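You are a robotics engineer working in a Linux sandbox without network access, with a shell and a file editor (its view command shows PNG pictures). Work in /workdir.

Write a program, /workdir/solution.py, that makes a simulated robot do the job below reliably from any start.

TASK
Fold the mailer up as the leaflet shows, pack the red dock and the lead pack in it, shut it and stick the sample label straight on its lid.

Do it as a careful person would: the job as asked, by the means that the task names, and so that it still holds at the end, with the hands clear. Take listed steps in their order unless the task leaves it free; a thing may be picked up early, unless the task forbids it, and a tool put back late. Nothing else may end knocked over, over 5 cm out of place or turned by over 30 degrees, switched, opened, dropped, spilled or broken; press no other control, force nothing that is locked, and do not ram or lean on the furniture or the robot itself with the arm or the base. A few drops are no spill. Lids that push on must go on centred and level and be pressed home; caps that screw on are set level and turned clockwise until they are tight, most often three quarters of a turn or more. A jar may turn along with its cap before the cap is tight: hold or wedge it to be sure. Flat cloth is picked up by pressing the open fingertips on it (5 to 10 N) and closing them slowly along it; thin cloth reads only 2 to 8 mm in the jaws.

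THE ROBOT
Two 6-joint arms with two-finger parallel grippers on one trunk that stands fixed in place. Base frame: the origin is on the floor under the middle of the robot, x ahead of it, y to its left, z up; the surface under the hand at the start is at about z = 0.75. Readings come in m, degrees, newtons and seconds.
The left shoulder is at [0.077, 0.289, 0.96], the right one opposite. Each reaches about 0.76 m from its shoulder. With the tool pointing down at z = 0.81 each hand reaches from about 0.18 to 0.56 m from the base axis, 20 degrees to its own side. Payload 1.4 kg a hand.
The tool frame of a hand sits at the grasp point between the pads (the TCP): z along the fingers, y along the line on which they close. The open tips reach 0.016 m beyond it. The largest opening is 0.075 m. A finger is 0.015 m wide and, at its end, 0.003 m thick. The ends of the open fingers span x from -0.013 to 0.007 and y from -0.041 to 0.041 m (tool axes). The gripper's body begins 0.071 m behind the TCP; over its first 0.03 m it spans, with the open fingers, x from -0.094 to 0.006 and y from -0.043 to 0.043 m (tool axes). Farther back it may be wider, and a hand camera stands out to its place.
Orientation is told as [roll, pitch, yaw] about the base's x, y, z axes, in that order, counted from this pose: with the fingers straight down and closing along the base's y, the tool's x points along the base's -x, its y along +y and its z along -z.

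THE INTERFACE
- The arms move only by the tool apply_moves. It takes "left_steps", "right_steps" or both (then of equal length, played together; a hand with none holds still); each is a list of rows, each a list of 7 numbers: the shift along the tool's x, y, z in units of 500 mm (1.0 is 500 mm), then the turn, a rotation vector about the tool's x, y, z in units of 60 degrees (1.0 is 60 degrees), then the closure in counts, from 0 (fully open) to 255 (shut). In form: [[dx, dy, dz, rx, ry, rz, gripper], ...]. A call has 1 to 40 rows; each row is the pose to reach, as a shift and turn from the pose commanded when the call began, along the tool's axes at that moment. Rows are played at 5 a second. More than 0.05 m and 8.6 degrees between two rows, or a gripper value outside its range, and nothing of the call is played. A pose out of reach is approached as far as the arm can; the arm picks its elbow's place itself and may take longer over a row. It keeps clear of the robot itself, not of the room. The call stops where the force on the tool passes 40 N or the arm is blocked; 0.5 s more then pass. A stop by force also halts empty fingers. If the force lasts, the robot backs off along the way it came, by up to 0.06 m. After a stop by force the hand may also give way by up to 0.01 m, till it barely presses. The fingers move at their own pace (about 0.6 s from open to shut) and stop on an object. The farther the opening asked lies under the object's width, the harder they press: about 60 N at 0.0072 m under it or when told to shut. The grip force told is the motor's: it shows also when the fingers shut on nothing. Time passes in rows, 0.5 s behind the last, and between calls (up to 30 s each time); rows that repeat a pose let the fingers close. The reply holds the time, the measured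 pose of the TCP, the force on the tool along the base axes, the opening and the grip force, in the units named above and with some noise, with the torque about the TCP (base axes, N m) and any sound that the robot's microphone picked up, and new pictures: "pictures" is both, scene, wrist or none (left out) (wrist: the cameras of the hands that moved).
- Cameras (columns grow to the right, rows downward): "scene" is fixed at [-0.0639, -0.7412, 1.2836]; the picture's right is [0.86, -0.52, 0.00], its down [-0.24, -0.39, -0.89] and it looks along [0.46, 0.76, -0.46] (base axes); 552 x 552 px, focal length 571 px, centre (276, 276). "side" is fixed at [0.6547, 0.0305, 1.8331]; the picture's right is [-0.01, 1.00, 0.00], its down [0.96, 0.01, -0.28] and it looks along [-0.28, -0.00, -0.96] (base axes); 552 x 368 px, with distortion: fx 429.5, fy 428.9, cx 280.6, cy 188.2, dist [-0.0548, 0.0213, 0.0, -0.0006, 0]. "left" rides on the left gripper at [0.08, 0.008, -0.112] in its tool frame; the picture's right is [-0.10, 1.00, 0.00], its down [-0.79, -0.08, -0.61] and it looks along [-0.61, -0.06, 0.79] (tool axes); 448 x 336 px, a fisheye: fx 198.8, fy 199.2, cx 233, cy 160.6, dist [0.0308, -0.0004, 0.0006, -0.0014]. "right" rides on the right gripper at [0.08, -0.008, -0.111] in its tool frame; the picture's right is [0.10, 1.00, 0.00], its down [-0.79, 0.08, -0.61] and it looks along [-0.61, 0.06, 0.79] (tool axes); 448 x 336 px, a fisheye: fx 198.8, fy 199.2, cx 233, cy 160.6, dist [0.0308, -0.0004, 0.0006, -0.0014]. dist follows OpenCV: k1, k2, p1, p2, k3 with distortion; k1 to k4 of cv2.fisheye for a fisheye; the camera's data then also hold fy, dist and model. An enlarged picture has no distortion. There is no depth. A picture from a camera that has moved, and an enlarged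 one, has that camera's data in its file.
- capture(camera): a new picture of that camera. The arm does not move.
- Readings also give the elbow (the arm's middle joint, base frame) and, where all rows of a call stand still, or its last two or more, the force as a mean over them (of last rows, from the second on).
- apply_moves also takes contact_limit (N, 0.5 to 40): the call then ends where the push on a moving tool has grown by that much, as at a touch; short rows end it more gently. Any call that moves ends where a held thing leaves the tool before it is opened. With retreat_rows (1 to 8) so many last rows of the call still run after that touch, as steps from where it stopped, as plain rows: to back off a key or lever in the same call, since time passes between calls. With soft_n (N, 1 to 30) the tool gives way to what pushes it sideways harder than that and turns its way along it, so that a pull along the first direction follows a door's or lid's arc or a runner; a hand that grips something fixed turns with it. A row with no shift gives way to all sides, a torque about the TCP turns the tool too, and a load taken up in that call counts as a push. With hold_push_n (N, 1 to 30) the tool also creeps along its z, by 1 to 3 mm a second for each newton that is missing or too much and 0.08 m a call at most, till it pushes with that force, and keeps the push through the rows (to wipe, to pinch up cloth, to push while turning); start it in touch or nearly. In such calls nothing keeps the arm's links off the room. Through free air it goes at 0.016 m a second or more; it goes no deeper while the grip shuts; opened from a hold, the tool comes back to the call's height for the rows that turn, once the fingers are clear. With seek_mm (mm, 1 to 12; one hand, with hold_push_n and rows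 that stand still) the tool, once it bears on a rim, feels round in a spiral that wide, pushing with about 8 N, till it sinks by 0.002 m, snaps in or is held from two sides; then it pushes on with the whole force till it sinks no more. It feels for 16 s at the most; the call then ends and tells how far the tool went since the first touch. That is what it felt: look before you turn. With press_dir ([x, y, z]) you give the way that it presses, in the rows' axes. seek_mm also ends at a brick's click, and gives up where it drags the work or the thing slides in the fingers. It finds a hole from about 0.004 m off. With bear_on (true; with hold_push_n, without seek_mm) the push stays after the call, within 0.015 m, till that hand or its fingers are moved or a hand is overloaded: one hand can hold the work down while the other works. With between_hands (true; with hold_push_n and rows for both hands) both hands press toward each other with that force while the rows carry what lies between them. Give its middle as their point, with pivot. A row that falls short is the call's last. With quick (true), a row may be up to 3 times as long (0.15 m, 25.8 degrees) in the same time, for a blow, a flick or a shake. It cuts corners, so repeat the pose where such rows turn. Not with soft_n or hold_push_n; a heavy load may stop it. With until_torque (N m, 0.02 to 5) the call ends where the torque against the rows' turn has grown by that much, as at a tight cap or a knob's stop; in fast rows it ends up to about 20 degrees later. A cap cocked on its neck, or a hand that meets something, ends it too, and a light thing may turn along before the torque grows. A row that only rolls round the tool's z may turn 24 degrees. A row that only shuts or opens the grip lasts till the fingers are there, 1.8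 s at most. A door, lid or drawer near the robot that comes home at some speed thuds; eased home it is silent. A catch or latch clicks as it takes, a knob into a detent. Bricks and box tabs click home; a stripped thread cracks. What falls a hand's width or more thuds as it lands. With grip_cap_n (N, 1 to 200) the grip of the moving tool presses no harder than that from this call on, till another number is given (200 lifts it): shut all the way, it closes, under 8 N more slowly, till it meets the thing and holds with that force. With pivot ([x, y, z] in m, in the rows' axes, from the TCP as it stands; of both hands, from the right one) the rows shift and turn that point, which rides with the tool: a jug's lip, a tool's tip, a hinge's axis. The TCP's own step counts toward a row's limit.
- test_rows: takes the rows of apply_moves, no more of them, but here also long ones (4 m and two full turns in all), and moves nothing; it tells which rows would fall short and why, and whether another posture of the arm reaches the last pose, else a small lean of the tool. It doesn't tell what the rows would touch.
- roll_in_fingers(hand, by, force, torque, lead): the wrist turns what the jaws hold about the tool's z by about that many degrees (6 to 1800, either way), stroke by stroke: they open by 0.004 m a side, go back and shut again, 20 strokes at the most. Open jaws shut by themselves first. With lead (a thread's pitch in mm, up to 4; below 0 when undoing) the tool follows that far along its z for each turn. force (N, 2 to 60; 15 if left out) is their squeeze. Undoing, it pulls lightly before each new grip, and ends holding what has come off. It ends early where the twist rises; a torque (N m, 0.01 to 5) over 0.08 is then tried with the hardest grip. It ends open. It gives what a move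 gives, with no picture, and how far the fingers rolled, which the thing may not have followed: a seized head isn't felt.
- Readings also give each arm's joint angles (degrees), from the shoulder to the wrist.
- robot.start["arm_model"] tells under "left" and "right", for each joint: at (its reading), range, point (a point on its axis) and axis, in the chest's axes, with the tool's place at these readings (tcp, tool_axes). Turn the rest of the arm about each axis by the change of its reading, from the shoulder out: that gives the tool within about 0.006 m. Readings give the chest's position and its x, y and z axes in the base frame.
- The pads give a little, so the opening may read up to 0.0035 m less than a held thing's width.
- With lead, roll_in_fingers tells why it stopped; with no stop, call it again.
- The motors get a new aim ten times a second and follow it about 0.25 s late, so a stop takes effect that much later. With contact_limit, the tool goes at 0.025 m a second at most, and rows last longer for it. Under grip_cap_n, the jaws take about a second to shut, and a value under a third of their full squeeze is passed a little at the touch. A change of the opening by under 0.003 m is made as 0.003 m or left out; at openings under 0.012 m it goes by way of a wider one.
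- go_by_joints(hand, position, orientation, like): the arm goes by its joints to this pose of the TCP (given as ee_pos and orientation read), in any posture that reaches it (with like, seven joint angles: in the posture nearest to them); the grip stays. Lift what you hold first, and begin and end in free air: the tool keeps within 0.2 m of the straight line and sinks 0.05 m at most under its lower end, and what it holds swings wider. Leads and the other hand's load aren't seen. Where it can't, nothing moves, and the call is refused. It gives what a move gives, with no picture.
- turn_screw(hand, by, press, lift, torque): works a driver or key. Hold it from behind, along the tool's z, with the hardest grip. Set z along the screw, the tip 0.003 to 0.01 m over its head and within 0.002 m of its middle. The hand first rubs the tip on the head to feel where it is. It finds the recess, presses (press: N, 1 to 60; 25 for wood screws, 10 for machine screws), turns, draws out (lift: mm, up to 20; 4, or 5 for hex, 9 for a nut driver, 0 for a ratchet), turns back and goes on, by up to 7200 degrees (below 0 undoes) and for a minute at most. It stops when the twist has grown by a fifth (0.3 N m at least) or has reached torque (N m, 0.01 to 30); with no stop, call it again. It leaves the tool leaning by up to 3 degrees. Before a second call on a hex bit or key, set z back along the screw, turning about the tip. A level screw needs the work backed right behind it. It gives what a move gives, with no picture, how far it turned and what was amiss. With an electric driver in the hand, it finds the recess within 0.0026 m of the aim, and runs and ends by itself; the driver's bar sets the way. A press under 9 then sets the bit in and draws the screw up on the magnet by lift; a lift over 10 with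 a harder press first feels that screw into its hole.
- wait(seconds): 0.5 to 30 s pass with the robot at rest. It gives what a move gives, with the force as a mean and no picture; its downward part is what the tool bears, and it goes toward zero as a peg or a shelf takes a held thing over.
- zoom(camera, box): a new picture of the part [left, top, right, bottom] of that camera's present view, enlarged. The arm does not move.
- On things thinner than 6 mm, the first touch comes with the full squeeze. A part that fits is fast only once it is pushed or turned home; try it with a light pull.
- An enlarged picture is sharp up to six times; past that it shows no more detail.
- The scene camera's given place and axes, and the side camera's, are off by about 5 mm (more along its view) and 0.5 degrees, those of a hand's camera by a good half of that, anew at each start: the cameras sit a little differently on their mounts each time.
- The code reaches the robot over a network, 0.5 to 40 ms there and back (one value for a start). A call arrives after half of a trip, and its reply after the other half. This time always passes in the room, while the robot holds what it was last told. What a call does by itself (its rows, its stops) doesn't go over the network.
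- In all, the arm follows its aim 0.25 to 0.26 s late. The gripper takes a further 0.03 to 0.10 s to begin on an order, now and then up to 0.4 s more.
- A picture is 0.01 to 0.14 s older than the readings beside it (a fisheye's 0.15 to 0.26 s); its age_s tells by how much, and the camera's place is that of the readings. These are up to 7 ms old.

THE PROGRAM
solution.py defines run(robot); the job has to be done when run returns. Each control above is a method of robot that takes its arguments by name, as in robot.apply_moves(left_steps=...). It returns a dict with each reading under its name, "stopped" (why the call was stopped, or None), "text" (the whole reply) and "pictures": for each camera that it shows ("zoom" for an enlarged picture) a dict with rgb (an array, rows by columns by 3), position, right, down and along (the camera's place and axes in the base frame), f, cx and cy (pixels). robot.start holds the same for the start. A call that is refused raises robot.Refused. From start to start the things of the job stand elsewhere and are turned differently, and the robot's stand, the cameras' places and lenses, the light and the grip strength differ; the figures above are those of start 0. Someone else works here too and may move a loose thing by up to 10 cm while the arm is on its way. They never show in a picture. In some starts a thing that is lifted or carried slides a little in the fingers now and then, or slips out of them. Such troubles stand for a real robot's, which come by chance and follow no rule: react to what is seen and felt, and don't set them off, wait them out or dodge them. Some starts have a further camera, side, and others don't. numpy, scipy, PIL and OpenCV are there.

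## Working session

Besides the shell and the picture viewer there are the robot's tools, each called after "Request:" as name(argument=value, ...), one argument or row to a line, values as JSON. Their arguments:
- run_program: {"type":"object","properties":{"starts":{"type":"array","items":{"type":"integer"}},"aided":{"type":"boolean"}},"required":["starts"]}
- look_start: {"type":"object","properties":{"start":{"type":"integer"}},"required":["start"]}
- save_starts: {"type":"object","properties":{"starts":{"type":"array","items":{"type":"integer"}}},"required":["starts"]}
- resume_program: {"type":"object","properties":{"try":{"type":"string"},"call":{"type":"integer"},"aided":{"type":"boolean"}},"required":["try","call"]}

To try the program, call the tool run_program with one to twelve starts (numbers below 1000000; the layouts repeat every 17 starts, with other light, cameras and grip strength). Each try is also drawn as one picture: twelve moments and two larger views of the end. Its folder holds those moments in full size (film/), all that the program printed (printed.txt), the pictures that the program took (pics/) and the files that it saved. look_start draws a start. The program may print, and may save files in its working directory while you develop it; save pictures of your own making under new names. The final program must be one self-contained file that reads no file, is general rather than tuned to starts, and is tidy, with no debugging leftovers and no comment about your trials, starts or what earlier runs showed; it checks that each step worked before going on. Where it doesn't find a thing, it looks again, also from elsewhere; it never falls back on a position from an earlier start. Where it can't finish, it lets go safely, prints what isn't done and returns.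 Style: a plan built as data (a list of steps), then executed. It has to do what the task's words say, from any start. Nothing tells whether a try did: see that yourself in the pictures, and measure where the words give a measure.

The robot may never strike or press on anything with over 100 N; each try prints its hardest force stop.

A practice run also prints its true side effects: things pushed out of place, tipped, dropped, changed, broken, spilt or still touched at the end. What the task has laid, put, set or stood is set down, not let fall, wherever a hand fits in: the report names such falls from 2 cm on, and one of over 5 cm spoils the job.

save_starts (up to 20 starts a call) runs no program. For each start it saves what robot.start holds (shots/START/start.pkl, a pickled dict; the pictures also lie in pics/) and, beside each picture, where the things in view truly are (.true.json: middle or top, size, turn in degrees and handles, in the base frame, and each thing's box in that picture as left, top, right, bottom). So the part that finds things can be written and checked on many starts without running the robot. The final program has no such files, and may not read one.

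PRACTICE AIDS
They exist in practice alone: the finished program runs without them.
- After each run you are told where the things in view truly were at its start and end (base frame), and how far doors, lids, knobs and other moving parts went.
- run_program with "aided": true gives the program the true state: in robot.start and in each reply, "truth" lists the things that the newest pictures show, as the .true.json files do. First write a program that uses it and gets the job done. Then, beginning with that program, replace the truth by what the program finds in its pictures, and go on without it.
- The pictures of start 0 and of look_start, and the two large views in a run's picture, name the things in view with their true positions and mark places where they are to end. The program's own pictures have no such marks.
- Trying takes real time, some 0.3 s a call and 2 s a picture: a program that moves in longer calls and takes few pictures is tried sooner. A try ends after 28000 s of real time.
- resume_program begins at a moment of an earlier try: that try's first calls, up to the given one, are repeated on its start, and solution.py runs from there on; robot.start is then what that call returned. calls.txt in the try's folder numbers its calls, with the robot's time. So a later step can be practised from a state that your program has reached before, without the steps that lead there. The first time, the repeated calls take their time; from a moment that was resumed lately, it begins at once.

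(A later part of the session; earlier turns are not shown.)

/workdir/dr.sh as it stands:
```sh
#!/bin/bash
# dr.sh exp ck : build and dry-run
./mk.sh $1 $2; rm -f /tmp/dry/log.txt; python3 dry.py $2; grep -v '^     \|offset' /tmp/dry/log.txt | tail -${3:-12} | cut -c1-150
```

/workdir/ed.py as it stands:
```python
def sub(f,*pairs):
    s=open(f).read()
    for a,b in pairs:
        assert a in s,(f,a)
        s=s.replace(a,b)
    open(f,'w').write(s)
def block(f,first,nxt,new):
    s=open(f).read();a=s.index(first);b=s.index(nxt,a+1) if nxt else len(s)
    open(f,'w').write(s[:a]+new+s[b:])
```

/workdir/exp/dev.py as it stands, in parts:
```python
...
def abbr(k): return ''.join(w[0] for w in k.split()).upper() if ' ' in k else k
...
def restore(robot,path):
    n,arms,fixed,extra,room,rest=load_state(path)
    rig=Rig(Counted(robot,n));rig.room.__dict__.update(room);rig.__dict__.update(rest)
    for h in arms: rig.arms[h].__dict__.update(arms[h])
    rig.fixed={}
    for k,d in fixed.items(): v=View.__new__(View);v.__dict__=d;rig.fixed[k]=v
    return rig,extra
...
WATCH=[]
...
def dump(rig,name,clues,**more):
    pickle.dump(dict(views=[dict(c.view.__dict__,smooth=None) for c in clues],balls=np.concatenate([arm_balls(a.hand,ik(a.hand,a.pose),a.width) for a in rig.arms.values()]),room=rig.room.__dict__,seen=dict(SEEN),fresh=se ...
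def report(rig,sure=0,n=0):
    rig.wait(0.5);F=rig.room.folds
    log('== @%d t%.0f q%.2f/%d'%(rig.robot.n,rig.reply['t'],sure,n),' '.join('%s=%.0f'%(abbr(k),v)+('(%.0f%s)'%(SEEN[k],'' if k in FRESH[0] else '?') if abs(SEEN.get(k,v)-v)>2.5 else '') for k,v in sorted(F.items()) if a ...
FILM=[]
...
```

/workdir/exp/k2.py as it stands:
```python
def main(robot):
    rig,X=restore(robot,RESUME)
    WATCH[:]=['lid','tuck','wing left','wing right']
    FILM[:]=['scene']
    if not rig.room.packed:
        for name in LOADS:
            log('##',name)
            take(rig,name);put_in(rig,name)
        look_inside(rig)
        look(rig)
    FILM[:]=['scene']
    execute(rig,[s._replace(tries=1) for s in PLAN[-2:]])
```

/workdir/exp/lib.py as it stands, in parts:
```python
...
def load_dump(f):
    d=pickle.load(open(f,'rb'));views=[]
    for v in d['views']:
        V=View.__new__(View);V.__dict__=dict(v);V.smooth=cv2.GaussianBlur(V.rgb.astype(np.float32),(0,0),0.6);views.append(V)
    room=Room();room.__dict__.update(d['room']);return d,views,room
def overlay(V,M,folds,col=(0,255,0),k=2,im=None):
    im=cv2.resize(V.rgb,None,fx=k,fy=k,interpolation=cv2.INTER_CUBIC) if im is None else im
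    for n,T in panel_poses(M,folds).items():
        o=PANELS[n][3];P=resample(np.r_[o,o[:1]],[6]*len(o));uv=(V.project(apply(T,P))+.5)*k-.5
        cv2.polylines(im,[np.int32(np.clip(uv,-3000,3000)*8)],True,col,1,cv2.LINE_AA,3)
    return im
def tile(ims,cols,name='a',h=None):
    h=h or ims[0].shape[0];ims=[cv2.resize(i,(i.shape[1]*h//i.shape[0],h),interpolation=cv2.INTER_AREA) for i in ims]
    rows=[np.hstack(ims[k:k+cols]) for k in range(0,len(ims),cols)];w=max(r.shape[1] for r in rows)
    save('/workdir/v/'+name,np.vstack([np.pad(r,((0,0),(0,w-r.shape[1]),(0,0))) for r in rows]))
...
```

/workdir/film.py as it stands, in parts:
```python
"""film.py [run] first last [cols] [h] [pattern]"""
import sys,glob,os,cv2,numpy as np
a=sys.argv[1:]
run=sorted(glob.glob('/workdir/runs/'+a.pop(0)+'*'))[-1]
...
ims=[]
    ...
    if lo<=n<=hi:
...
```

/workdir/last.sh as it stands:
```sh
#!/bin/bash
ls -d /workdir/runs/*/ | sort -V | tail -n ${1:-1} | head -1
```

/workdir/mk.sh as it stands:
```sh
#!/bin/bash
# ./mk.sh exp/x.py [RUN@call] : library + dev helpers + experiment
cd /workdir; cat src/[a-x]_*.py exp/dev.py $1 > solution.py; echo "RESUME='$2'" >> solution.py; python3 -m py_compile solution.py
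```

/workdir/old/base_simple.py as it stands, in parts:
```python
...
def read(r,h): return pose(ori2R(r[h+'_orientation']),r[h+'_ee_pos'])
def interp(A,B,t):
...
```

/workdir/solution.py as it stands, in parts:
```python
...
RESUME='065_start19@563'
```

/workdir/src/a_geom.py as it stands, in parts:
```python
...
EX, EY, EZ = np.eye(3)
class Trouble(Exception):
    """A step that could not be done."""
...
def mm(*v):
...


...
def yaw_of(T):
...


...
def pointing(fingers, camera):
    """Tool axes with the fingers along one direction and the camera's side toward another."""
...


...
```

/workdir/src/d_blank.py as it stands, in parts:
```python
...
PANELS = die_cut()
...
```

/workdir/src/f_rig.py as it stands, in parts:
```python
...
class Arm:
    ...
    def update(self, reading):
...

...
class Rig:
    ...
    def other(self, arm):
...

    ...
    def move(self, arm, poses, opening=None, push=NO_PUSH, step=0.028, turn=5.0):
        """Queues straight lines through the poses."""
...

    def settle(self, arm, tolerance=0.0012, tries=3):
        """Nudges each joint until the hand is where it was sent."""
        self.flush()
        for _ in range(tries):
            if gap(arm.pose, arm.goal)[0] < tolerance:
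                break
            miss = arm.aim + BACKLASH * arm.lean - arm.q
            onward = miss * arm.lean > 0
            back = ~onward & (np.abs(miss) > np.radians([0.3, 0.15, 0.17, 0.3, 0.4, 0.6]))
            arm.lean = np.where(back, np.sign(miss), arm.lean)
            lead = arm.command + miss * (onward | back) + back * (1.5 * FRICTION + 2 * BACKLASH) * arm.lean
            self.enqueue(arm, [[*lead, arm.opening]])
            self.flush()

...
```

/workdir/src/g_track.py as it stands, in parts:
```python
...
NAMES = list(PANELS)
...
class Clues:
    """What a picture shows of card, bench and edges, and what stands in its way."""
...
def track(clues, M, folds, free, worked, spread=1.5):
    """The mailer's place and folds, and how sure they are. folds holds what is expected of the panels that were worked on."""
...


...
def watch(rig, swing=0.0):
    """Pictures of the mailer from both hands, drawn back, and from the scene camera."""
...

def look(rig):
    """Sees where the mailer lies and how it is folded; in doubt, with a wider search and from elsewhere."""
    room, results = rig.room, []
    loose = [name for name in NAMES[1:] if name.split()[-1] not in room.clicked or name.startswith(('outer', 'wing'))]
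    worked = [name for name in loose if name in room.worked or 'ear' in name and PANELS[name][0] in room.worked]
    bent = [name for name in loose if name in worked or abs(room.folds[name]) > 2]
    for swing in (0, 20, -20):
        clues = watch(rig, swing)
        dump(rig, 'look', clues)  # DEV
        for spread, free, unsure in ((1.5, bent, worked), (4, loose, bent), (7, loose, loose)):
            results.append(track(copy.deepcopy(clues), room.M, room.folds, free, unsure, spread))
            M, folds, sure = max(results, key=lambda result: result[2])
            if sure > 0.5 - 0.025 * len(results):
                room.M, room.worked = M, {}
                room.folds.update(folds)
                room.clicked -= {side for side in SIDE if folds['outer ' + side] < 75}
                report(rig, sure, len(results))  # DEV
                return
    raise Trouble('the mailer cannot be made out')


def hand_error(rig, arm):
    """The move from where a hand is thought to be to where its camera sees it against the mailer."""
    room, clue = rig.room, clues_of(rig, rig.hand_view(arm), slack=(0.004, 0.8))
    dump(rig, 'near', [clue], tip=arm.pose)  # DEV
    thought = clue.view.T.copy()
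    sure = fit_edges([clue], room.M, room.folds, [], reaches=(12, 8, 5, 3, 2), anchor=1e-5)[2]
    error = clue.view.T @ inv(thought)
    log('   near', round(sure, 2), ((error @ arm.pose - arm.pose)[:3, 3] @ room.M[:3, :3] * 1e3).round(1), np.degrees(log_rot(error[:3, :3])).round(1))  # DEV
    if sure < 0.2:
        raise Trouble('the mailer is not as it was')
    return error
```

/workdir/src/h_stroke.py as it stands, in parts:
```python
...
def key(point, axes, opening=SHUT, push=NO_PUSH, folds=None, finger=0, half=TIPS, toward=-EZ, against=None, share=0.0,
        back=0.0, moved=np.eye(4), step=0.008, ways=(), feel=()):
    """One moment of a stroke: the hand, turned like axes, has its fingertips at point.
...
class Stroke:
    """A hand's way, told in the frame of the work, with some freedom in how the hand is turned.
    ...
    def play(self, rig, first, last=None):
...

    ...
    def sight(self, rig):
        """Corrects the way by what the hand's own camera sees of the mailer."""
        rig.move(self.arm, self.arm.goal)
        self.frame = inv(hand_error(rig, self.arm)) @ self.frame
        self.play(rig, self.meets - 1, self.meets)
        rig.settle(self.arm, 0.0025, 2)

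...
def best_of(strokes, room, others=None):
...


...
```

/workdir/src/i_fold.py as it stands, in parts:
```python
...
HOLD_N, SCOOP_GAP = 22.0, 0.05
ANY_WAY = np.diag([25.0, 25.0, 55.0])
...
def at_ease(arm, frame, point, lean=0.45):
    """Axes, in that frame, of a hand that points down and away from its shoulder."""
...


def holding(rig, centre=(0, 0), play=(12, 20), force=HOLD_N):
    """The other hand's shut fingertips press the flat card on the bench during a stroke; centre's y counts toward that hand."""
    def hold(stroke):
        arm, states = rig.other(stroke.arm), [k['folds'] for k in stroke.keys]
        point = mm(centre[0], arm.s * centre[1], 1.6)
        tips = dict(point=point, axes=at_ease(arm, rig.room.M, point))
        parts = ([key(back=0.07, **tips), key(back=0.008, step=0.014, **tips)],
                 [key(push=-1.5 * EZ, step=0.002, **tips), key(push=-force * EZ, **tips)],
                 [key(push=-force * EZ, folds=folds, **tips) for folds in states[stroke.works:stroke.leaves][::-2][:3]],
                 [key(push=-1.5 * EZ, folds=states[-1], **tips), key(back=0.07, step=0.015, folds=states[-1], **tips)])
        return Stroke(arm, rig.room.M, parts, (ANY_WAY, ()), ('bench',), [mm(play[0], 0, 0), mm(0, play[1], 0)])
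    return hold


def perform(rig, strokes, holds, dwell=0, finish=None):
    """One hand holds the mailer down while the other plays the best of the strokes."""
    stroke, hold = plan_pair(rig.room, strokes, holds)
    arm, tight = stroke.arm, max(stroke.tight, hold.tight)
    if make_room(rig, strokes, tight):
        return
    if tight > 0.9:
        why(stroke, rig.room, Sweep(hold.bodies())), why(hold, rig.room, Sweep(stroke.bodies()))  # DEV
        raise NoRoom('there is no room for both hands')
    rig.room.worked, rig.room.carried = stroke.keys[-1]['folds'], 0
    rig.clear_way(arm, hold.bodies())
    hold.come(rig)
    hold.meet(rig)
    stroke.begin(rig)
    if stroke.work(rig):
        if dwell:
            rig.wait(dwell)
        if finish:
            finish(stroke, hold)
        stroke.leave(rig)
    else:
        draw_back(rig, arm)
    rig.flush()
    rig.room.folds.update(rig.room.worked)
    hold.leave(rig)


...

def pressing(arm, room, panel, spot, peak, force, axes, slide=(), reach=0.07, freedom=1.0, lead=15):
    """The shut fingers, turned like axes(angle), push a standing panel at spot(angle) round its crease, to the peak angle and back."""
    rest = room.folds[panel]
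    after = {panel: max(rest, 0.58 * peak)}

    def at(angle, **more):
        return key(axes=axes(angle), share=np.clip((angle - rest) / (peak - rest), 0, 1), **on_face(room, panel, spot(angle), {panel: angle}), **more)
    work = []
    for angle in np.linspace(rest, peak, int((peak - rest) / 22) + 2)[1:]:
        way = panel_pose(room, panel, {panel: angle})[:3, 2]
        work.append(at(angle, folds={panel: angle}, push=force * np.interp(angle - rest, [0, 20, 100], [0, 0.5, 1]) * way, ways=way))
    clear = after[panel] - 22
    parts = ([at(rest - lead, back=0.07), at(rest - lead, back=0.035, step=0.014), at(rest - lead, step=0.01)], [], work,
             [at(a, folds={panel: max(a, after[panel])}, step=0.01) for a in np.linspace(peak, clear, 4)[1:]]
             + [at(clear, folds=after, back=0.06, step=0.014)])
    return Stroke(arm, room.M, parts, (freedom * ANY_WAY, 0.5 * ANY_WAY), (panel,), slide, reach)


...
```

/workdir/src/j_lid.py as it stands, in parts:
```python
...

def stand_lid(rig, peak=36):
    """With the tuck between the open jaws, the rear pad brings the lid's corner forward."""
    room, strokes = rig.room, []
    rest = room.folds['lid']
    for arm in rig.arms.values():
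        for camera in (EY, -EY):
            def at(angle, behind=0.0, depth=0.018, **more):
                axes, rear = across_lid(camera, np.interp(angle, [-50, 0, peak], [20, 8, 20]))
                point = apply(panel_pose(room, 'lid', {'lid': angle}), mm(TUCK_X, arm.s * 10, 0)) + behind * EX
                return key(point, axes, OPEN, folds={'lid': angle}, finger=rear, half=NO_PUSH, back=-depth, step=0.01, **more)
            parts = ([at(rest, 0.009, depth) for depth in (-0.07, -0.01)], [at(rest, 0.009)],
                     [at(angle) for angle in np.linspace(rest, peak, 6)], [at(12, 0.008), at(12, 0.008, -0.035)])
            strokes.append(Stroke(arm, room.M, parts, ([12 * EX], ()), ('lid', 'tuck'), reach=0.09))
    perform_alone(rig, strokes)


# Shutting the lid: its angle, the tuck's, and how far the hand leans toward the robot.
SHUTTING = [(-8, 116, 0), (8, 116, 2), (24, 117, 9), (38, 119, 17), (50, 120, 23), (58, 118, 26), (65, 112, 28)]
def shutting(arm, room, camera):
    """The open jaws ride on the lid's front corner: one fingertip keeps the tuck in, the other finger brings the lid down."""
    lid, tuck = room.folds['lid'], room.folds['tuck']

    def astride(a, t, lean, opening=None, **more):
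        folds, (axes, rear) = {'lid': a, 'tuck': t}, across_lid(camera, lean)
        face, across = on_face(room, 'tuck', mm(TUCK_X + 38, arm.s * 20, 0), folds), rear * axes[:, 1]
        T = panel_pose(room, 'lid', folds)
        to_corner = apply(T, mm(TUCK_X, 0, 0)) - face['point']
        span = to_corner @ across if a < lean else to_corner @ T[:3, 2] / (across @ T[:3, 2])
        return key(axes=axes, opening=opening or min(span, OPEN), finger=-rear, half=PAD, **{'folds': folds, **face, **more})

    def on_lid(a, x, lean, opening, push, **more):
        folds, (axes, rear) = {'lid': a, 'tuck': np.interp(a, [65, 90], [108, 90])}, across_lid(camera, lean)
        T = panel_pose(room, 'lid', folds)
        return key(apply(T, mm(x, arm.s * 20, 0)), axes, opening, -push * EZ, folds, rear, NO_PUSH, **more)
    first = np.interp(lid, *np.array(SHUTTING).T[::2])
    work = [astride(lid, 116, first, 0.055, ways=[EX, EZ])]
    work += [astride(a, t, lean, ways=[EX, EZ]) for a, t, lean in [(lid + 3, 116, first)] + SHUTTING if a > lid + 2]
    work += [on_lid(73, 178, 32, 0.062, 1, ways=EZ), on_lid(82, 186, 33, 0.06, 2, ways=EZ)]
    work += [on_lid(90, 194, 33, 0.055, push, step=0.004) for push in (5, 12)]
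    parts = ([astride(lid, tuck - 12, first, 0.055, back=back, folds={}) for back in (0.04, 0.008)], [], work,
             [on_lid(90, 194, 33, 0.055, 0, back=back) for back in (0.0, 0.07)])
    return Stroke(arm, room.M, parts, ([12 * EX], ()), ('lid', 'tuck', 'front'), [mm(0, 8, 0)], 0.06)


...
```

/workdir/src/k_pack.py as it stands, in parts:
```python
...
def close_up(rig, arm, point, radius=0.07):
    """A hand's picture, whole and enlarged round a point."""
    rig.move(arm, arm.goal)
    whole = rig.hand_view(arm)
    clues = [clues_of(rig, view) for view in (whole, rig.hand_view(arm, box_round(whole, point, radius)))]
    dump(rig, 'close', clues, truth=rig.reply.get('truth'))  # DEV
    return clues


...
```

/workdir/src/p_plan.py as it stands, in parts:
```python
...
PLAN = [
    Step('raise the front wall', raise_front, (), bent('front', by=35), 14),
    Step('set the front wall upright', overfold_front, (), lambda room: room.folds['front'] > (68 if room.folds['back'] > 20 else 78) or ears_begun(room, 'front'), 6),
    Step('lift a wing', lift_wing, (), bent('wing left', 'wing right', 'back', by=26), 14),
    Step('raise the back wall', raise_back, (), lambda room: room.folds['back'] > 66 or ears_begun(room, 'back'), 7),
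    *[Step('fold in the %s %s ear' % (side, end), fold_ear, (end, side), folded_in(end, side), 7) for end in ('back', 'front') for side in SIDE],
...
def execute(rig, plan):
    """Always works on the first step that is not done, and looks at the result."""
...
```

View /workdir/v/a.png

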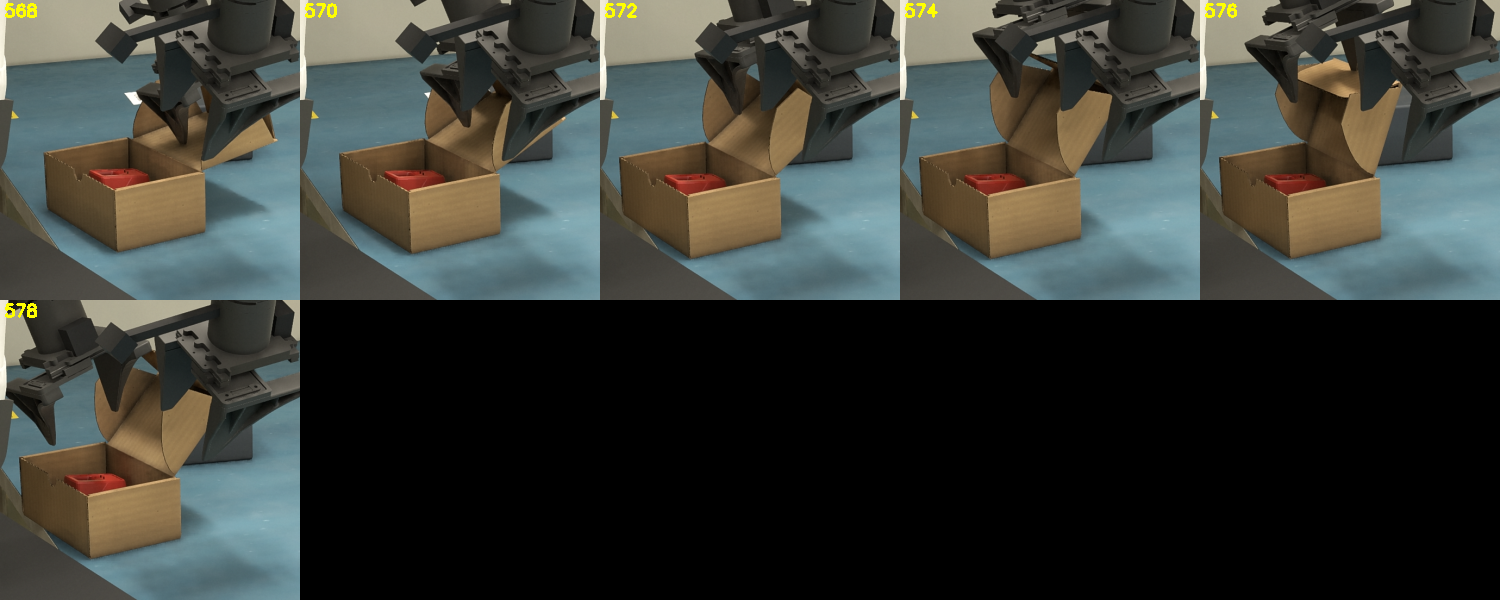

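```bash
cd /workdir && cat ed.py && python3 - <<'E'
from ed import *
import re
s=open('src/j_lid.py').read()
a=s.index('def stand_lid');b=s.index('# Shutting the lid')
s=s[:a]+'''def stand_lid(rig, peak=36):
    """One hand comes under the lid from the side and pushes it over, while the other one's fingers lie across the far side wall."""
    room = rig.room

    def steadying(stroke):
        arm = rig.other(stroke.arm)
        return best_of([bearing(stroke, arm, mm(-30, arm.s * 70, 64), pointing([0.3, -0.85 * arm.s, -0.5], camera), 13, np.diag([7, 12, 12]))
                        for camera in (EX, -EX)], room)
    strokes = [pressing(arm, room, 'lid', lambda _: mm(190, arm.s * 40, 0), peak, 2.0,
                        lambda angle: pointing([0.15, -0.85 * arm.s, np.interp(angle, [-60, 10], [-0.4, -0.8])], -EX), freedom=0.3)
               for arm in rig.arms.values()]
    perform(rig, strokes, steadying, dwell=4)


'''+s[b:]
open('src/j_lid.py','w').write(s)
s=open('src/i_fold.py').read()
a=s.index('def holding');b=s.index('def perform(')
s=s[:a]+'''def bearing(stroke, arm, point, axes, force, freedom, slide=()):
    """One hand's shut fingertips press down on a point during the other one's stroke."""
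    states, tips = [k['folds'] for k in stroke.keys], dict(point=point, axes=axes)
    parts = ([key(back=0.07, **tips), key(back=0.008, step=0.014, **dict(tips, point=point + 0.1 * point[2] * EZ))],
             [key(push=-1.5 * EZ, step=0.002, **tips), key(push=-force * EZ, **tips)],
             [key(push=-force * EZ, folds=folds, **tips) for folds in states[stroke.works:stroke.leaves][::-2][:3]],
             [key(push=-1.5 * EZ, folds=states[-1], **tips), key(back=0.07, step=0.015, folds=states[-1], **dict(tips, point=point + 0.3 * point[2] * EZ))])
    return Stroke(arm, stroke.frame, parts, (freedom, ()), ('bench', *(name for name in NAMES if point[2] > 0.03 and arm.hand in name)), slide)


def holding(rig, centre=(0, 0), play=(12, 20), force=HOLD_N):
    """The other hand presses the flat card on the bench during a stroke; centre's y counts toward that hand."""
    def hold(stroke):
        arm = rig.other(stroke.arm)
        point = mm(centre[0], arm.s * centre[1], 1.6)
        return bearing(stroke, arm, point, at_ease(arm, rig.room.M, point), force, ANY_WAY, [mm(play[0], 0, 0), mm(0, play[1], 0)])
    return hold


'''+s[b:]
open('src/i_fold.py','w').write(s)
E
./dr.sh exp/k2.py 065_start19@563 20
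```

```text
def sub(f,*pairs):
    s=open(f).read()
    for a,b in pairs:
        assert a in s,(f,a)
        s=s.replace(a,b)
    open(f,'w').write(s)
def block(f,first,nxt,new):
    s=open(f).read();a=s.index(first);b=s.index(nxt,a+1) if nxt else len(s)
    open(f,'w').write(s[:a]+new+s[b:])
dry ok, t=1 
## stand the lid up
   plan right 3 1.03 [ 0.1  0.5  0.1 -0.   0.   0.4] 0.0 [ 0.2 -0.2  0.2]
   place 21.5 0.0 1.03 [ 0.383 -0.006] 2
why right [ 0.1  0.5  0.1 -0.   0.   0.4]
  key 3 room 1.0 ball8@[119. -75. 132.] strain 0.0  other 0.0
  key 4 room 1.0 ball8@[ 95. -73. 157.] strain 0.0  other 0.0
  key 5 room 0.9 ball27@[ 62. -76. 162.] strain 0.0  other 0.0
why left [ 0.2 -0.2  0.2]
TROUBLE there is no room for both hands
== @568 t1 q0.00/0 back=90 BEL=90 BER=90 front=90 FEL=90 FER=90 IL=90 IR=90 lid=-60 OL=92 OR=90 TL=90 TR=90 tuck=82 WL=88 WR=92 M 380 0 -1
Traceback (most recent call last):
  File "solution.py", line 2286, in run
    try: main(robot)
  File "solution.py", line 2311, in main
    execute(rig,[s._replace(tries=1) for s in PLAN[-2:]])
  File "solution.py", line 2162, in execute
    raise Trouble('could not ' + step.name)
sol.Trouble: could not stand the lid up
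```

```bash
cd /workdir && python3 - <<'E'
from ed import *
sub('src/i_fold.py',("freedom=1.0, lead=15):","freedom=1.0, lead=15, beside=()):"),("0.5 * ANY_WAY), (panel,), slide, reach)","0.5 * ANY_WAY), (panel, *beside), slide, reach)"))
sub('src/j_lid.py',("-EX), freedom=0.3)","-EX),\n                        freedom=0.3, beside=['wing ' + arm.hand])"),
("[on_lid(90, 194, 33, 0.055, 0, back=back) for back in (0.0, 0.07)])","[on_lid(90, 194, 33, 0.055, 0), dict(on_lid(90, 194, 33, 0.055, 0, back=0.12, step=0.016), folds={'lid': 45, 'tuck': 88})])"))
E
./dr.sh exp/k2.py 065_start19@563 20
```

```text
dry ok, t=40 
## stand the lid up
   plan right 0 0.21 [ 1.7 -0.4  0.1  1.9 -0.8  0.6] 0.0 [ 0.2 -0.2  0.2]
== @581 t18 q0.00/0 back=90 BEL=90 BER=90 front=90 FEL=90 FER=90 IL=90 IR=90 lid=21 OL=92 OR=90 TL=90 TR=90 tuck=82 WL=88 WR=92 M 380 0 -1
## shut the lid
   plan right 0.01 [ 0.3 -0. ]
== @610 t40 q0.00/0 back=90 BEL=90 BER=90 front=90 FEL=90 FER=90 IL=90 IR=90 lid=45 OL=92 OR=90 TL=90 TR=90 tuck=88 WL=88 WR=92 M 380 0 -1
Traceback (most recent call last):
  File "solution.py", line 2287, in run
    try: main(robot)
  File "solution.py", line 2312, in main
    execute(rig,[s._replace(tries=1) for s in PLAN[-2:]])
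  File "solution.py", line 2163, in execute
    raise Trouble('could not ' + step.name)
sol.Trouble: could not shut the lid
```

```bash
cd /workdir && python3 - <<'E'
s=open('exp/k2.py').read()
s=s.replace("    FILM[:]=['scene']\n    execute","    FILM[:]=['scene','left']\n    execute")
open('exp/k2.py','w').write(s)
E
./mk.sh exp/k2.py 065_start19@563
```

```text
(no output)
```

Request:
resume_program(
  try="065_start19",
  call=563,
  aided=true,
)

```text
start 19: the program ran to its end; ended at 893 s after 31 calls; force stops 0; side effects: none; picture: runs/067_start19/film.png
truly, at the start (base frame, m): mailer middle [0.443, -0.196, 0.751], turned -73.0 degrees; red dock middle [0.367, -0.479, 0.778], turned 34.0 degrees; mailer inside top [0.447, -0.195, 0.752], turned -73.0 degrees; lead pack middle [0.319, -0.399, 0.764], turned 28.0 degrees; sample label middle [0.545, 0.19, 0.825], turned -109.0 degrees; mailer left front ear middle [0.336, -0.124, 0.751], turned to -0.0 degrees (shut 90.0, open 0.0); mailer left inner wall middle [0.391, -0.023, 0.751], turned to -0.0 degrees (shut 90.0, open 0.0); mailer left wall top middle [0.401, -0.055, 0.751], turned to -0.0 degrees (shut 90.0, open 0.0); sample tray middle [0.344, -0.44, 0.756], turned 31.0 degrees; mailer right front ear middle [0.395, -0.316, 0.751], turned to -0.0 degrees (shut 90.0, open 0.0); mailer front wall middle [0.364, -0.22, 0.751], turned to 0.0 degrees (shut 90.0, open 0.0); mailer left outer wall middle [0.411, -0.088, 0.751], turned to -0.0 degrees (shut 90.0, open 0.0); mailer right outer wall middle [0.476, -0.305, 0.751], turned to -0.0 degrees (shut 90.0, open 0.0); mailer left back ear middle [0.492, -0.076, 0.751], turned to 0.0 degrees (shut 90.0, open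 0.0); mailer right wall top middle [0.486, -0.337, 0.751], turned to -0.0 degrees (shut 90.0, open 0.0); mailer right inner wall middle [0.496, -0.369, 0.751], turned to -0.0 degrees (shut 90.0, open 0.0)
truly, at the end (base frame, m): mailer middle [0.381, -0.002, 0.751], turned -92.0 degrees; red dock middle [0.392, 0.024, 0.776], turned 90.0 degrees; mailer inside top [0.385, -0.002, 0.752], turned -92.0 degrees; lead pack middle [0.387, -0.027, 0.762], turned 87.0 degrees; sample label middle [0.545, 0.19, 0.825], turned -109.0 degrees; mailer right lid wing middle [0.399, -0.075, 0.862], turned to 89.1 degrees (shut 90.0, open 0.0); mailer left lid wing middle [0.404, 0.071, 0.862], turned to 88.4 degrees (shut 90.0, open 0.0); mailer right wall top middle [0.378, -0.081, 0.815], turned to 90.9 degrees (shut 90.0, open 0.0); mailer left wall top middle [0.384, 0.077, 0.815], turned to 95.0 degrees (shut 90.0, open 0.0); mailer right outer wall middle [0.378, -0.083, 0.783], turned to 89.6 degrees (shut 90.0, open 0.0); mailer left outer wall middle [0.384, 0.079, 0.783], turned to 89.6 degrees (shut 90.0, open 0.0); mailer right inner wall middle [0.379, -0.078, 0.784], turned to 88.4 degrees (shut 90.0, open 0.0); mailer left inner wall middle [0.384, 0.074, 0.783], turned to 84.3 degrees (shut 90.0, open 0.0); mailer tuck flap middle [0.389, -0.002, 0.914], turned to 82.5 degrees (shut 90.0, open 0.0); mailer lid middle [0.425, -0.003, 0.864], turned to 7.4 degrees (shut 90.0, open 0.0); mailer front wall middle [0.33, 0.0, 0.783], turned to 90.0 degrees (shut 90.0, open 0.0)
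truly, parts that move: mailer left front ear turns from 90 (shut) to 0 (open) degrees: -0 at the start, -0 to 90 on the way, 89.5 at the end; mailer left inner wall turns from 90 (shut) to 0 (open) degrees: -0 at the start, -0 to 89.1 on the way, 84.3 at the end; mailer left wall top turns from 90 (shut) to 0 (open) degrees: -0 at the start, -0 to 96.5 on the way, 95 at the end; mailer right front ear turns from 90 (shut) to 0 (open) degrees: -0 at the start, -0 to 89.5 on the way, 89.5 at the end; mailer front wall turns from 90 (shut) to 0 (open) degrees: 0 at the start, 0 to 90 on the way, 90 at the end; mailer left outer wall turns from 90 (shut) to 0 (open) degrees: -0 at the start, -0 to 90.4 on the way, 89.6 at the end; mailer right outer wall turns from 90 (shut) to 0 (open) degrees: -0 at the start, -0 to 89.6 on the way, 89.6 at the end; mailer left back ear turns from 90 (shut) to 0 (open) degrees: 0 at the start, 0 to 90 on the way, 89.5 at the end
```

```bash
cd /workdir; cat $(./last.sh)/log.txt | cut -c1-170 | head -50; python3 film.py 067 560 700 6 250 scene
```

```text
## stand the lid up
   plan right 0 0.21 [ 1.7 -0.4  0.1  1.9 -0.8  0.6] 0.0 [ 0.2 -0.2  0.2]
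   near 0.76 [-2.9 -1.4 -0.1] [-0.1 -0.4  0.6]
     3 @567 [ 1. -0.  2.] [0.] -37 [-41] -37/82/88/89 w 0 0
     4 @570 [2. 0. 3.] [0.1] -18 [-22] -18/82/88/89 w 0 0
     5 @573 [ 4. -0.  4.] [-0.] 2 [-3] 2/82/88/89 w 0 0
     6 @576 [3. 1. 6.] [-0.6] 21 [17] 21/82/88/89 w 0 0
     7 @579 [-8.  0.  2.] [-1.2] 32 [36] 32/82/88/89 w 0 0
     7 @582 [-7.  0.  2.] [-0.3] 32 [36] 32/82/88/89 w 0 0
     7 @585 [-7.  1.  1.] [0.5] 32 [36] 32/82/88/89 w 0 0
== @594 t893 q0.55/1 back=102(90?) BEL=90 BER=90 front=91 FEL=90 FER=90 IL=90(84) IR=90 lid=-15(7) OL=89 OR=90 TL=90(95) TR=90 tuck=95(82) WL=91(88) WR=85(89) M 382 8 -2
Traceback (most recent call last):
  File "solution.py", line 2287, in run
    try: main(robot)
  File "solution.py", line 2312, in main
    execute(rig,[s._replace(tries=1) for s in PLAN[-2:]])
  File "solution.py", line 2163, in execute
    raise Trouble('could not ' + step.name)
<run_path>.Trouble: could not stand the lid up

7
```

View /workdir/v/a.png

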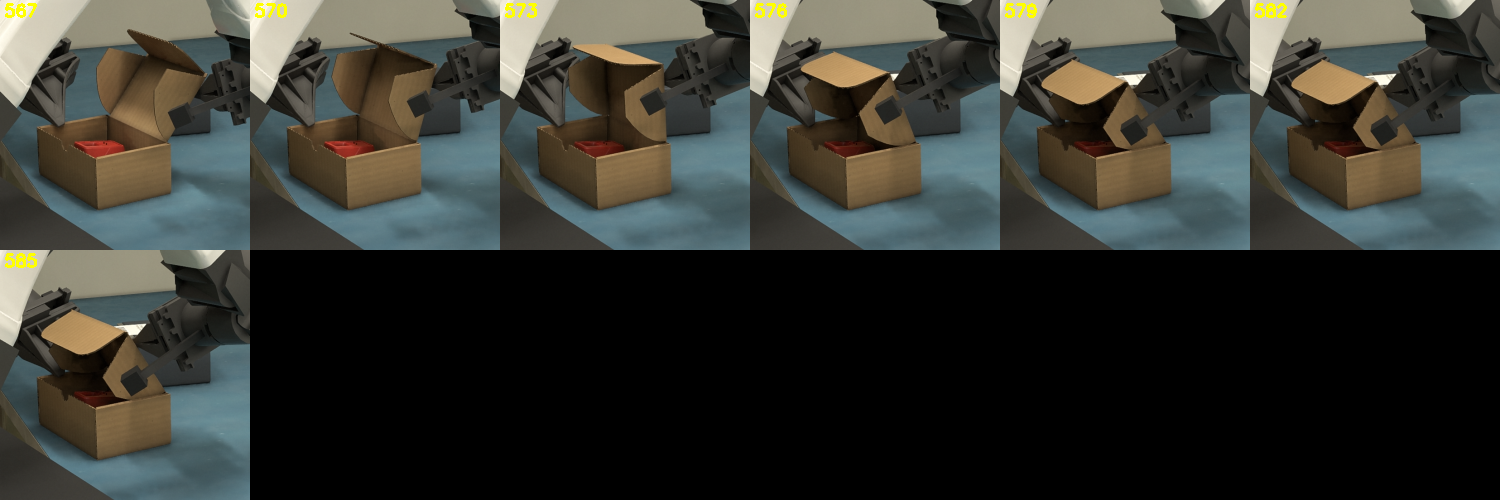

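```bash
cd /workdir && cat exp/t_track.py exp/lib.py; cat /tmp/n1.py
```

```text
exec(open('/workdir/exp/lib.py').read())
def one(f,draw=False):
    d,views,room=load_dump(f);t=time.time()
    clues=[Clues(V,d['balls'],room.things.values(),*([(0.002,0.15)] if not V.fisheye else [])) for V in views]
    t1=time.time()-t;T0=[V.T.copy() for V in views]
    ims=[overlay(V,room.M,room.folds,(255,0,0)) if draw==2 else None for V in views]
    free=[n for n in NAMES[1:] if n in room.worked or abs(room.folds[n])>2]
    M,folds,q=track(clues,room.M,room.folds,free,list(room.worked));t=time.time()-t
    print(f[-21:-4],d['step'][:8],'q%.2f t%.1f'%(q,t),(M[:2,3]*1e3).round(),round(float(yaw_of(M)),1),' '.join('%s=%.0f(%.0f)'%(abbr(n),folds[n],d['seen'].get(n,0)) for n in NAMES[1:] if abs(folds[n]-d['seen'].get(n,0))>2 or n in room.worked),'|',*[round(norm((V.T-T)[:3,3])*1e3) for V,T in zip(views,T0)])
    return [overlay(V,M,folds,im=im) for V,im in zip(views,ims)] if draw else []
if __name__=='__main__':
    fs=[f for a in sys.argv[2:] for f in sorted(glob.glob('/workdir/runs/'+a+'*.pkl'))]
    ims=sum([one(f,int(sys.argv[1])) for f in fs],[])
    if ims: tile(ims,3,h=480)
import glob,pickle,json,os,time,sys
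for _f in sorted(glob.glob('/workdir/src/[a-x]_*.py')): exec(compile(open(_f).read(),_f,'exec'))
exec(open('/workdir/exp/dev.py').read())
def shot(i):
    s=pickle.load(open(f'/workdir/shots/{i}/start.pkl','rb'));T={}
    for f in glob.glob(f'/workdir/shots/{i}/pics/*.true.json'):
        for t in json.load(open(f))['things']: T[t['name']]=t
    return s,T
def load_dump(f):
    d=pickle.load(open(f,'rb'));views=[]
    for v in d['views']:
        V=View.__new__(View);V.__dict__=dict(v);V.smooth=cv2.GaussianBlur(V.rgb.astype(np.float32),(0,0),0.6);views.append(V)
    room=Room();room.__dict__.update(d['room']);return d,views,room
def overlay(V,M,folds,col=(0,255,0),k=2,im=None):
    im=cv2.resize(V.rgb,None,fx=k,fy=k,interpolation=cv2.INTER_CUBIC) if im is None else im
    for n,T in panel_poses(M,folds).items():
        o=PANELS[n][3];P=resample(np.r_[o,o[:1]],[6]*len(o));uv=(V.project(apply(T,P))+.5)*k-.5
        cv2.polylines(im,[np.int32(np.clip(uv,-3000,3000)*8)],True,col,1,cv2.LINE_AA,3)
    return im
def tile(ims,cols,name='a',h=None):
    h=h or ims[0].shape[0];ims=[cv2.resize(i,(i.shape[1]*h//i.shape[0],h),interpolation=cv2.INTER_AREA) for i in ims]
    rows=[np.hstack(ims[k:k+cols]) for k in range(0,len(ims),cols)];w=max(r.shape[1] for r in rows)
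    save('/workdir/v/'+name,np.vstack([np.pad(r,((0,0),(0,w-r.shape[1]),(0,0))) for r in rows]))
def pic(f):
    d=json.load(open(f[:-4]+'.json'));d['rgb']=cv2.imread(f)[...,::-1];return View(d)
def cal_clues(run,side=False):
    A=pickle.load(open('/workdir/runs/%s/auto.pkl'%run,'rb'));last=min(n for n in A if pickle.loads(A[n])[4]['M'] is not None)
    class R: start=shot(3)[0];Refused=Exception
    end,_=restore(R,'%s@%d'%(run,last));out=[]
    for f in sorted(glob.glob('/workdir/runs/%s/pics/*.png'%run)):
        n,cam=os.path.basename(f)[:-4].split('_');n=int(n)
        if 0<n<last and cam!='zoom' and (side or cam!='side'):
            rig,_=restore(R,'%s@%d'%(run,max(k for k in A if k<=n)));V=pic(f)
            for h,a in rig.arms.items(): a.offset,a.mount=end.arms[h].offset,end.arms[h].mount
            if cam in SIDE: a=rig.arms[cam];V.T=a.pose@a.mount@inv(a.told)@V.told
            else: V.T=end.fixed[cam].T
            out.append(clues_of(rig,V))
    return end,out
exec(open('/workdir/exp/lib.py').read())
ims=[]
for f in sys.argv[1:]:
    d,views,room=load_dump('/workdir/runs/'+f+'.pkl')
    for V in views: ims.append(overlay(V,room.M,room.folds))
tile(ims,3,'a',500)
```

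```bash
cd /workdir && python3 - <<'E'
from ed import *
block('src/g_track.py','def look(rig):','def hand_error','''def readings(room, clues):
    """What the pictures may show of the mailer, with ever less trust in what was expected."""
    locked = [name for name in NAMES if name.split()[-1] in room.clicked and 'wing' not in name or room.clicked and name in ('front', 'back')]
    loose = [name for name in NAMES[1:] if name not in locked]
    worked = [name for name in loose if name in room.worked or 'ear' in name and PANELS[name][0] in room.worked and abs(room.folds[name]) < 45]
    bent = [name for name in loose if name in worked or abs(room.folds[name]) > 2]
    for spread, free, unsure in ((1.5, bent, worked), (4, loose, bent), (7, loose, loose)):
        yield track(copy.deepcopy(clues), room.M, {**room.folds, **dict.fromkeys(locked, 90.0)}, free, unsure, spread)


def look(rig):
    """Sees where the mailer lies and how it is folded; in doubt, with a wider search and from elsewhere."""
    room, results = rig.room, []
    for swing in (0, 20, -20):
        clues = watch(rig, swing)
        dump(rig, 'look', clues)  # DEV
        for result in readings(room, clues):
            results.append(result)
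            M, folds, sure = max(results, key=lambda result: result[2])
            if sure > 0.5 - 0.025 * len(results):
                room.M, room.worked = M, {}
                room.folds.update(folds)
                report(rig, sure, len(results))  # DEV
                return
    raise Trouble('the mailer cannot be made out')


''')
open('exp/t_track.py','w').write('''exec(open('/workdir/exp/lib.py').read())
def one(f,draw=False):
    d,views,room=load_dump(f);t=time.time()
    clues=[Clues(V,d['balls'],room.things.values(),*([(0.002,0.15)] if not V.fisheye else [])) for V in views]
    res=[]
    for r in readings(room,clues):
        res.append(r);M,folds,q=max(res,key=lambda r:r[2])
        if q>0.5-0.025*len(res): break
    t=time.time()-t
    bad=[n for n in NAMES[1:] if abs(folds[n]-d['seen'].get(n,0))>(4 if n in d.get('fresh',NAMES) else 15)]
    if bad or len(res)>1 or draw: print(f[14:-4].replace('start','').replace('/look',''),d['step'][:14],'q%.2f/%d t%.1f'%(q,len(res),t),(M[:2,3]*1e3).round(),round(float(yaw_of(M)),1),' '.join('%s=%.0f(%.0f%s)'%(abbr(n),folds[n],d['seen'].get(n,0),'' if n in d.get('fresh',NAMES) else '?') for n in bad),flush=True)
    return [overlay(V,M,folds) for V in views] if draw else []
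if __name__=='__main__':
    fs=[f for a in sys.argv[2:] for f in sorted(glob.glob('/workdir/runs/'+a+'*.pkl'))]
    ims=sum([one(f,int(sys.argv[1])) for f in fs],[]);print(len(fs))
    if ims: tile(ims,3,h=400)
''')
E
python3 exp/t_track.py 1 067_start19/look
```

```text
067_19_593 stand the lid  q0.61/1 t0.7 [382.   7.] -2.1 TL=90(95) IL=90(84) BER=90(0?)
1
```

View /workdir/v/a.png

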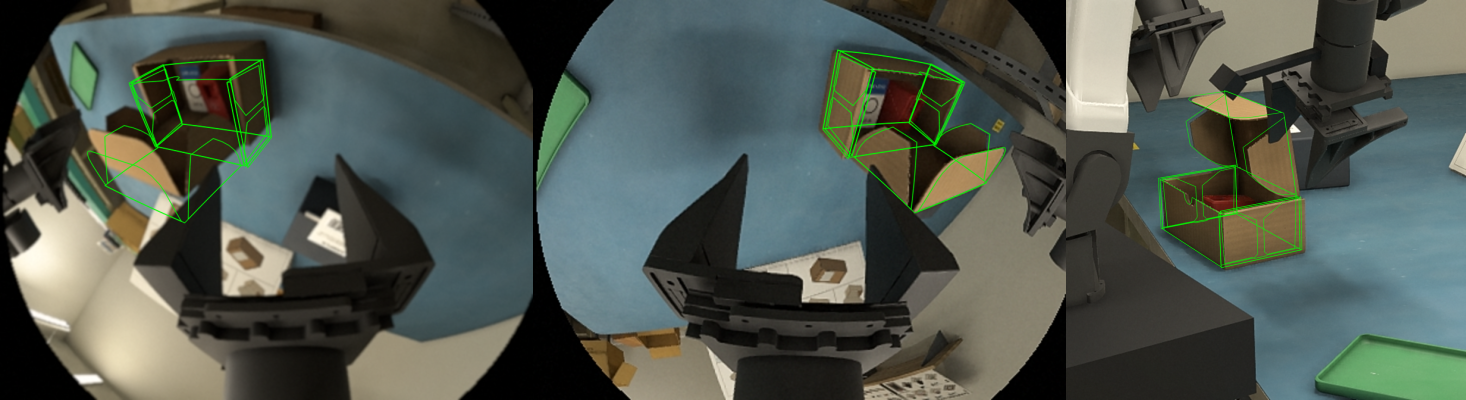

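```bash
cd /workdir && tail -8 runs/067_start19/calls.txt | cut -c1-200; python3 - <<'E'
exec(open('/workdir/exp/lib.py').read())
A=pickle.load(open('runs/067_start19/auto.pkl','rb'))
for n in sorted(A)[-5:]:
    a=pickle.loads(A[n])[1]['left'];print(n,np.degrees(a['q']).round(1),np.degrees(a['aim']).round(1),len(a['queue']))
d,views,room=load_dump('/workdir/runs/067_start19/look_593.pkl')
print(views[0].told, views[0].T)
print(open(sorted(glob.glob('runs/067_start19/pics/*left.json'))[-1]).read()[:600])
E
```

```text
587 879.7 s capture
588 884.2 s wait
589 887.0 s apply_moves
590 891.0 s apply_moves
591 891.0 s capture
592 891.0 s capture
593 891.1 s zoom
594 892.8 s wait
585 [ 15.   27.7 142.2 -35.   46.2  43.4] [ 14.6  27.4 142.1 -36.   45.7  42.8] 0
588 [ 15.   27.7 142.2 -35.   46.2  43.6] [ 14.6  27.4 142.1 -36.   45.7  42.8] 0
589 [ 15.   27.7 142.2 -35.1  46.3  43.6] [ 14.6  27.4 142.1 -36.   45.7  42.8] 0
590 [ 11.4  15.3 108.   44.2  67.6  13.1] [ 11.4  15.  107.8  44.2  67.9  13.4] 0
594 [ 11.4  15.3 108.   44.5  67.7  13. ] [ 11.4  15.  107.8  44.2  67.9  13.4] 0
[[ 0.137  0.703  0.698  0.28 ]
 [ 0.907  0.193 -0.373  0.215]
 [-0.398  0.684 -0.612  0.989]
 [ 0.     0.     0.     1.   ]] [[ 0.11   0.704  0.702  0.272]
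 [ 0.91   0.213 -0.356  0.217]
 [-0.4    0.678 -0.617  0.984]
 [ 0.     0.     0.     1.   ]]
{"position": [0.2795, 0.2154, 0.9893], "right": [0.1371, 0.9073, -0.3975], "down": [0.7032, 0.1935, 0.6841], "along": [0.6976, -0.3734, -0.6115], "f": 198.8, "cx": 233.0, "cy": 160.6, "fy": 199.2, "dist": [0.0308, -0.0004, 0.0006, -0.0014], "model": "fisheye", "age_s": 0.225}
```

```bash
cd /workdir && python3 - <<'E'
exec(open('/workdir/exp/lib.py').read())
ims=[]
for f in('065_start19/look_562','067_start19/look_593'):
    d,views,room=load_dump('/workdir/runs/'+f+'.pkl');print(d['trueM'][:2,3],room.M[:2,3],views[0].told[:3,3],views[0].told[:3,2])
    F={**room.folds,'lid':d['seen']['lid']}
    ims+=[overlay(V,room.M,F) for V in views]
tile(ims,3,'a',380)
E
```

```text
[ 0.383 -0.001] [0.38  0.003] [0.281 0.219 0.99 ] [ 0.701 -0.359 -0.617]
[ 0.381 -0.002] [ 0.38 -0.  ] [0.28  0.215 0.989] [ 0.698 -0.373 -0.612]
```

View /workdir/v/a.png

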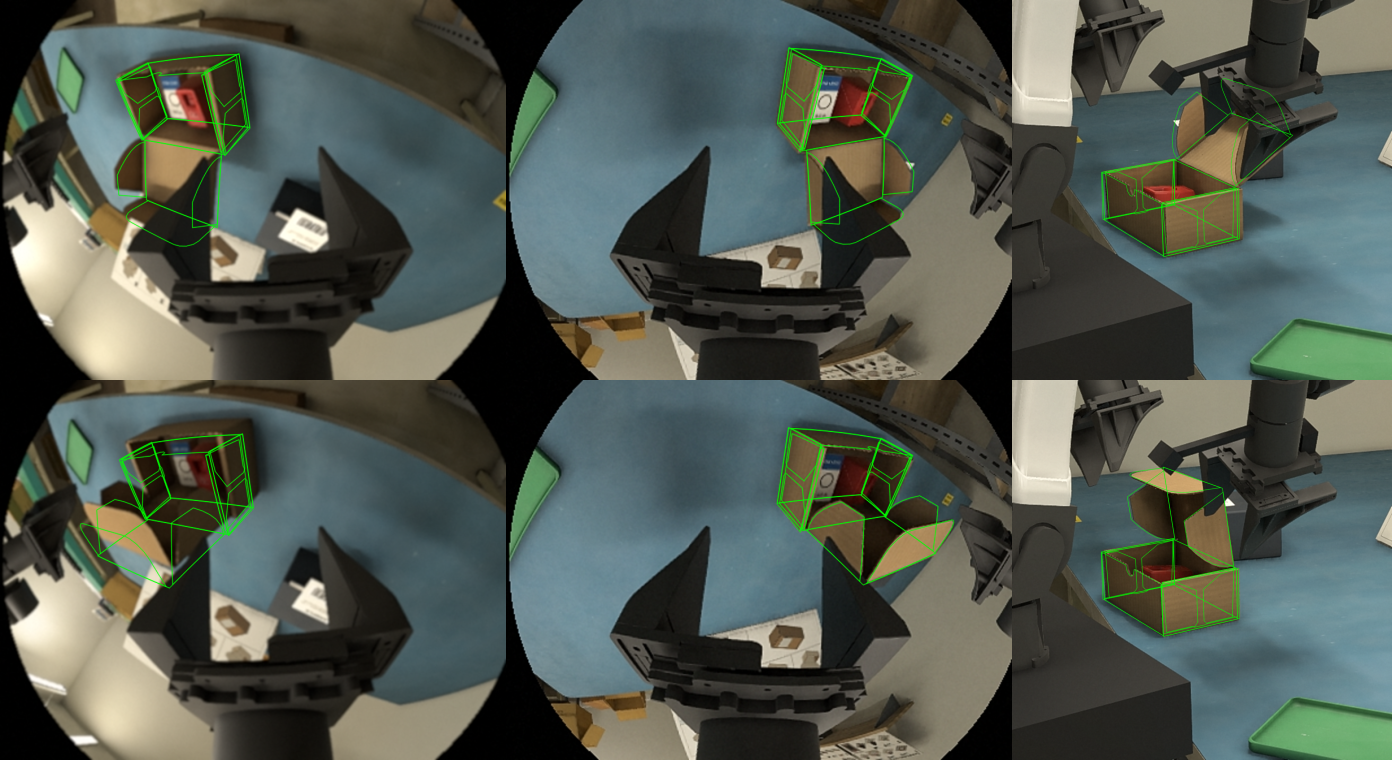

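```bash
cd /workdir && grep -n "move(arm, arm.goal)\|move(self.arm, self.arm.goal)" src/*.py && sed -i 's/rig.move(arm, arm.goal)$/rig.calm(arm)/; s/rig.move(self.arm, self.arm.goal)$/rig.calm(self.arm)/' src/*.py && python3 - <<'E'
from ed import *
sub('src/f_rig.py',("    def settle(self","""    def calm(self, arm):
        \"\"\"Queues a rest that is long enough for a sharp picture.\"\"\"
        self.move(arm, [arm.goal] * 3)

    def settle(self"""))
open('exp/k2.py','w').write('''def main(robot):
    rig,X=restore(robot,RESUME)
    WATCH[:]=['wing left','wing right']
    rig.room.worked={'lid':0,'tuck':0};look(rig)
    FILM[:]=['scene','left']
    execute(rig,[s._replace(tries=1) for s in PLAN[-1:]])
''')
E
./dr.sh exp/k2.py 067_start19@594 3
```

```text
src/g_acalib.py:78:            rig.move(arm, arm.goal)
src/g_track.py:241:            rig.move(arm, arm.goal)
src/g_zsurvey.py:116:        rig.move(arm, arm.goal)
src/h_stroke.py:73:        rig.move(self.arm, self.arm.goal)
src/k_pack.py:11:    rig.move(arm, arm.goal)
dry ok, t=26 
    raise Trouble('could not ' + step.name)
sol.Trouble: could not shut the lid
```

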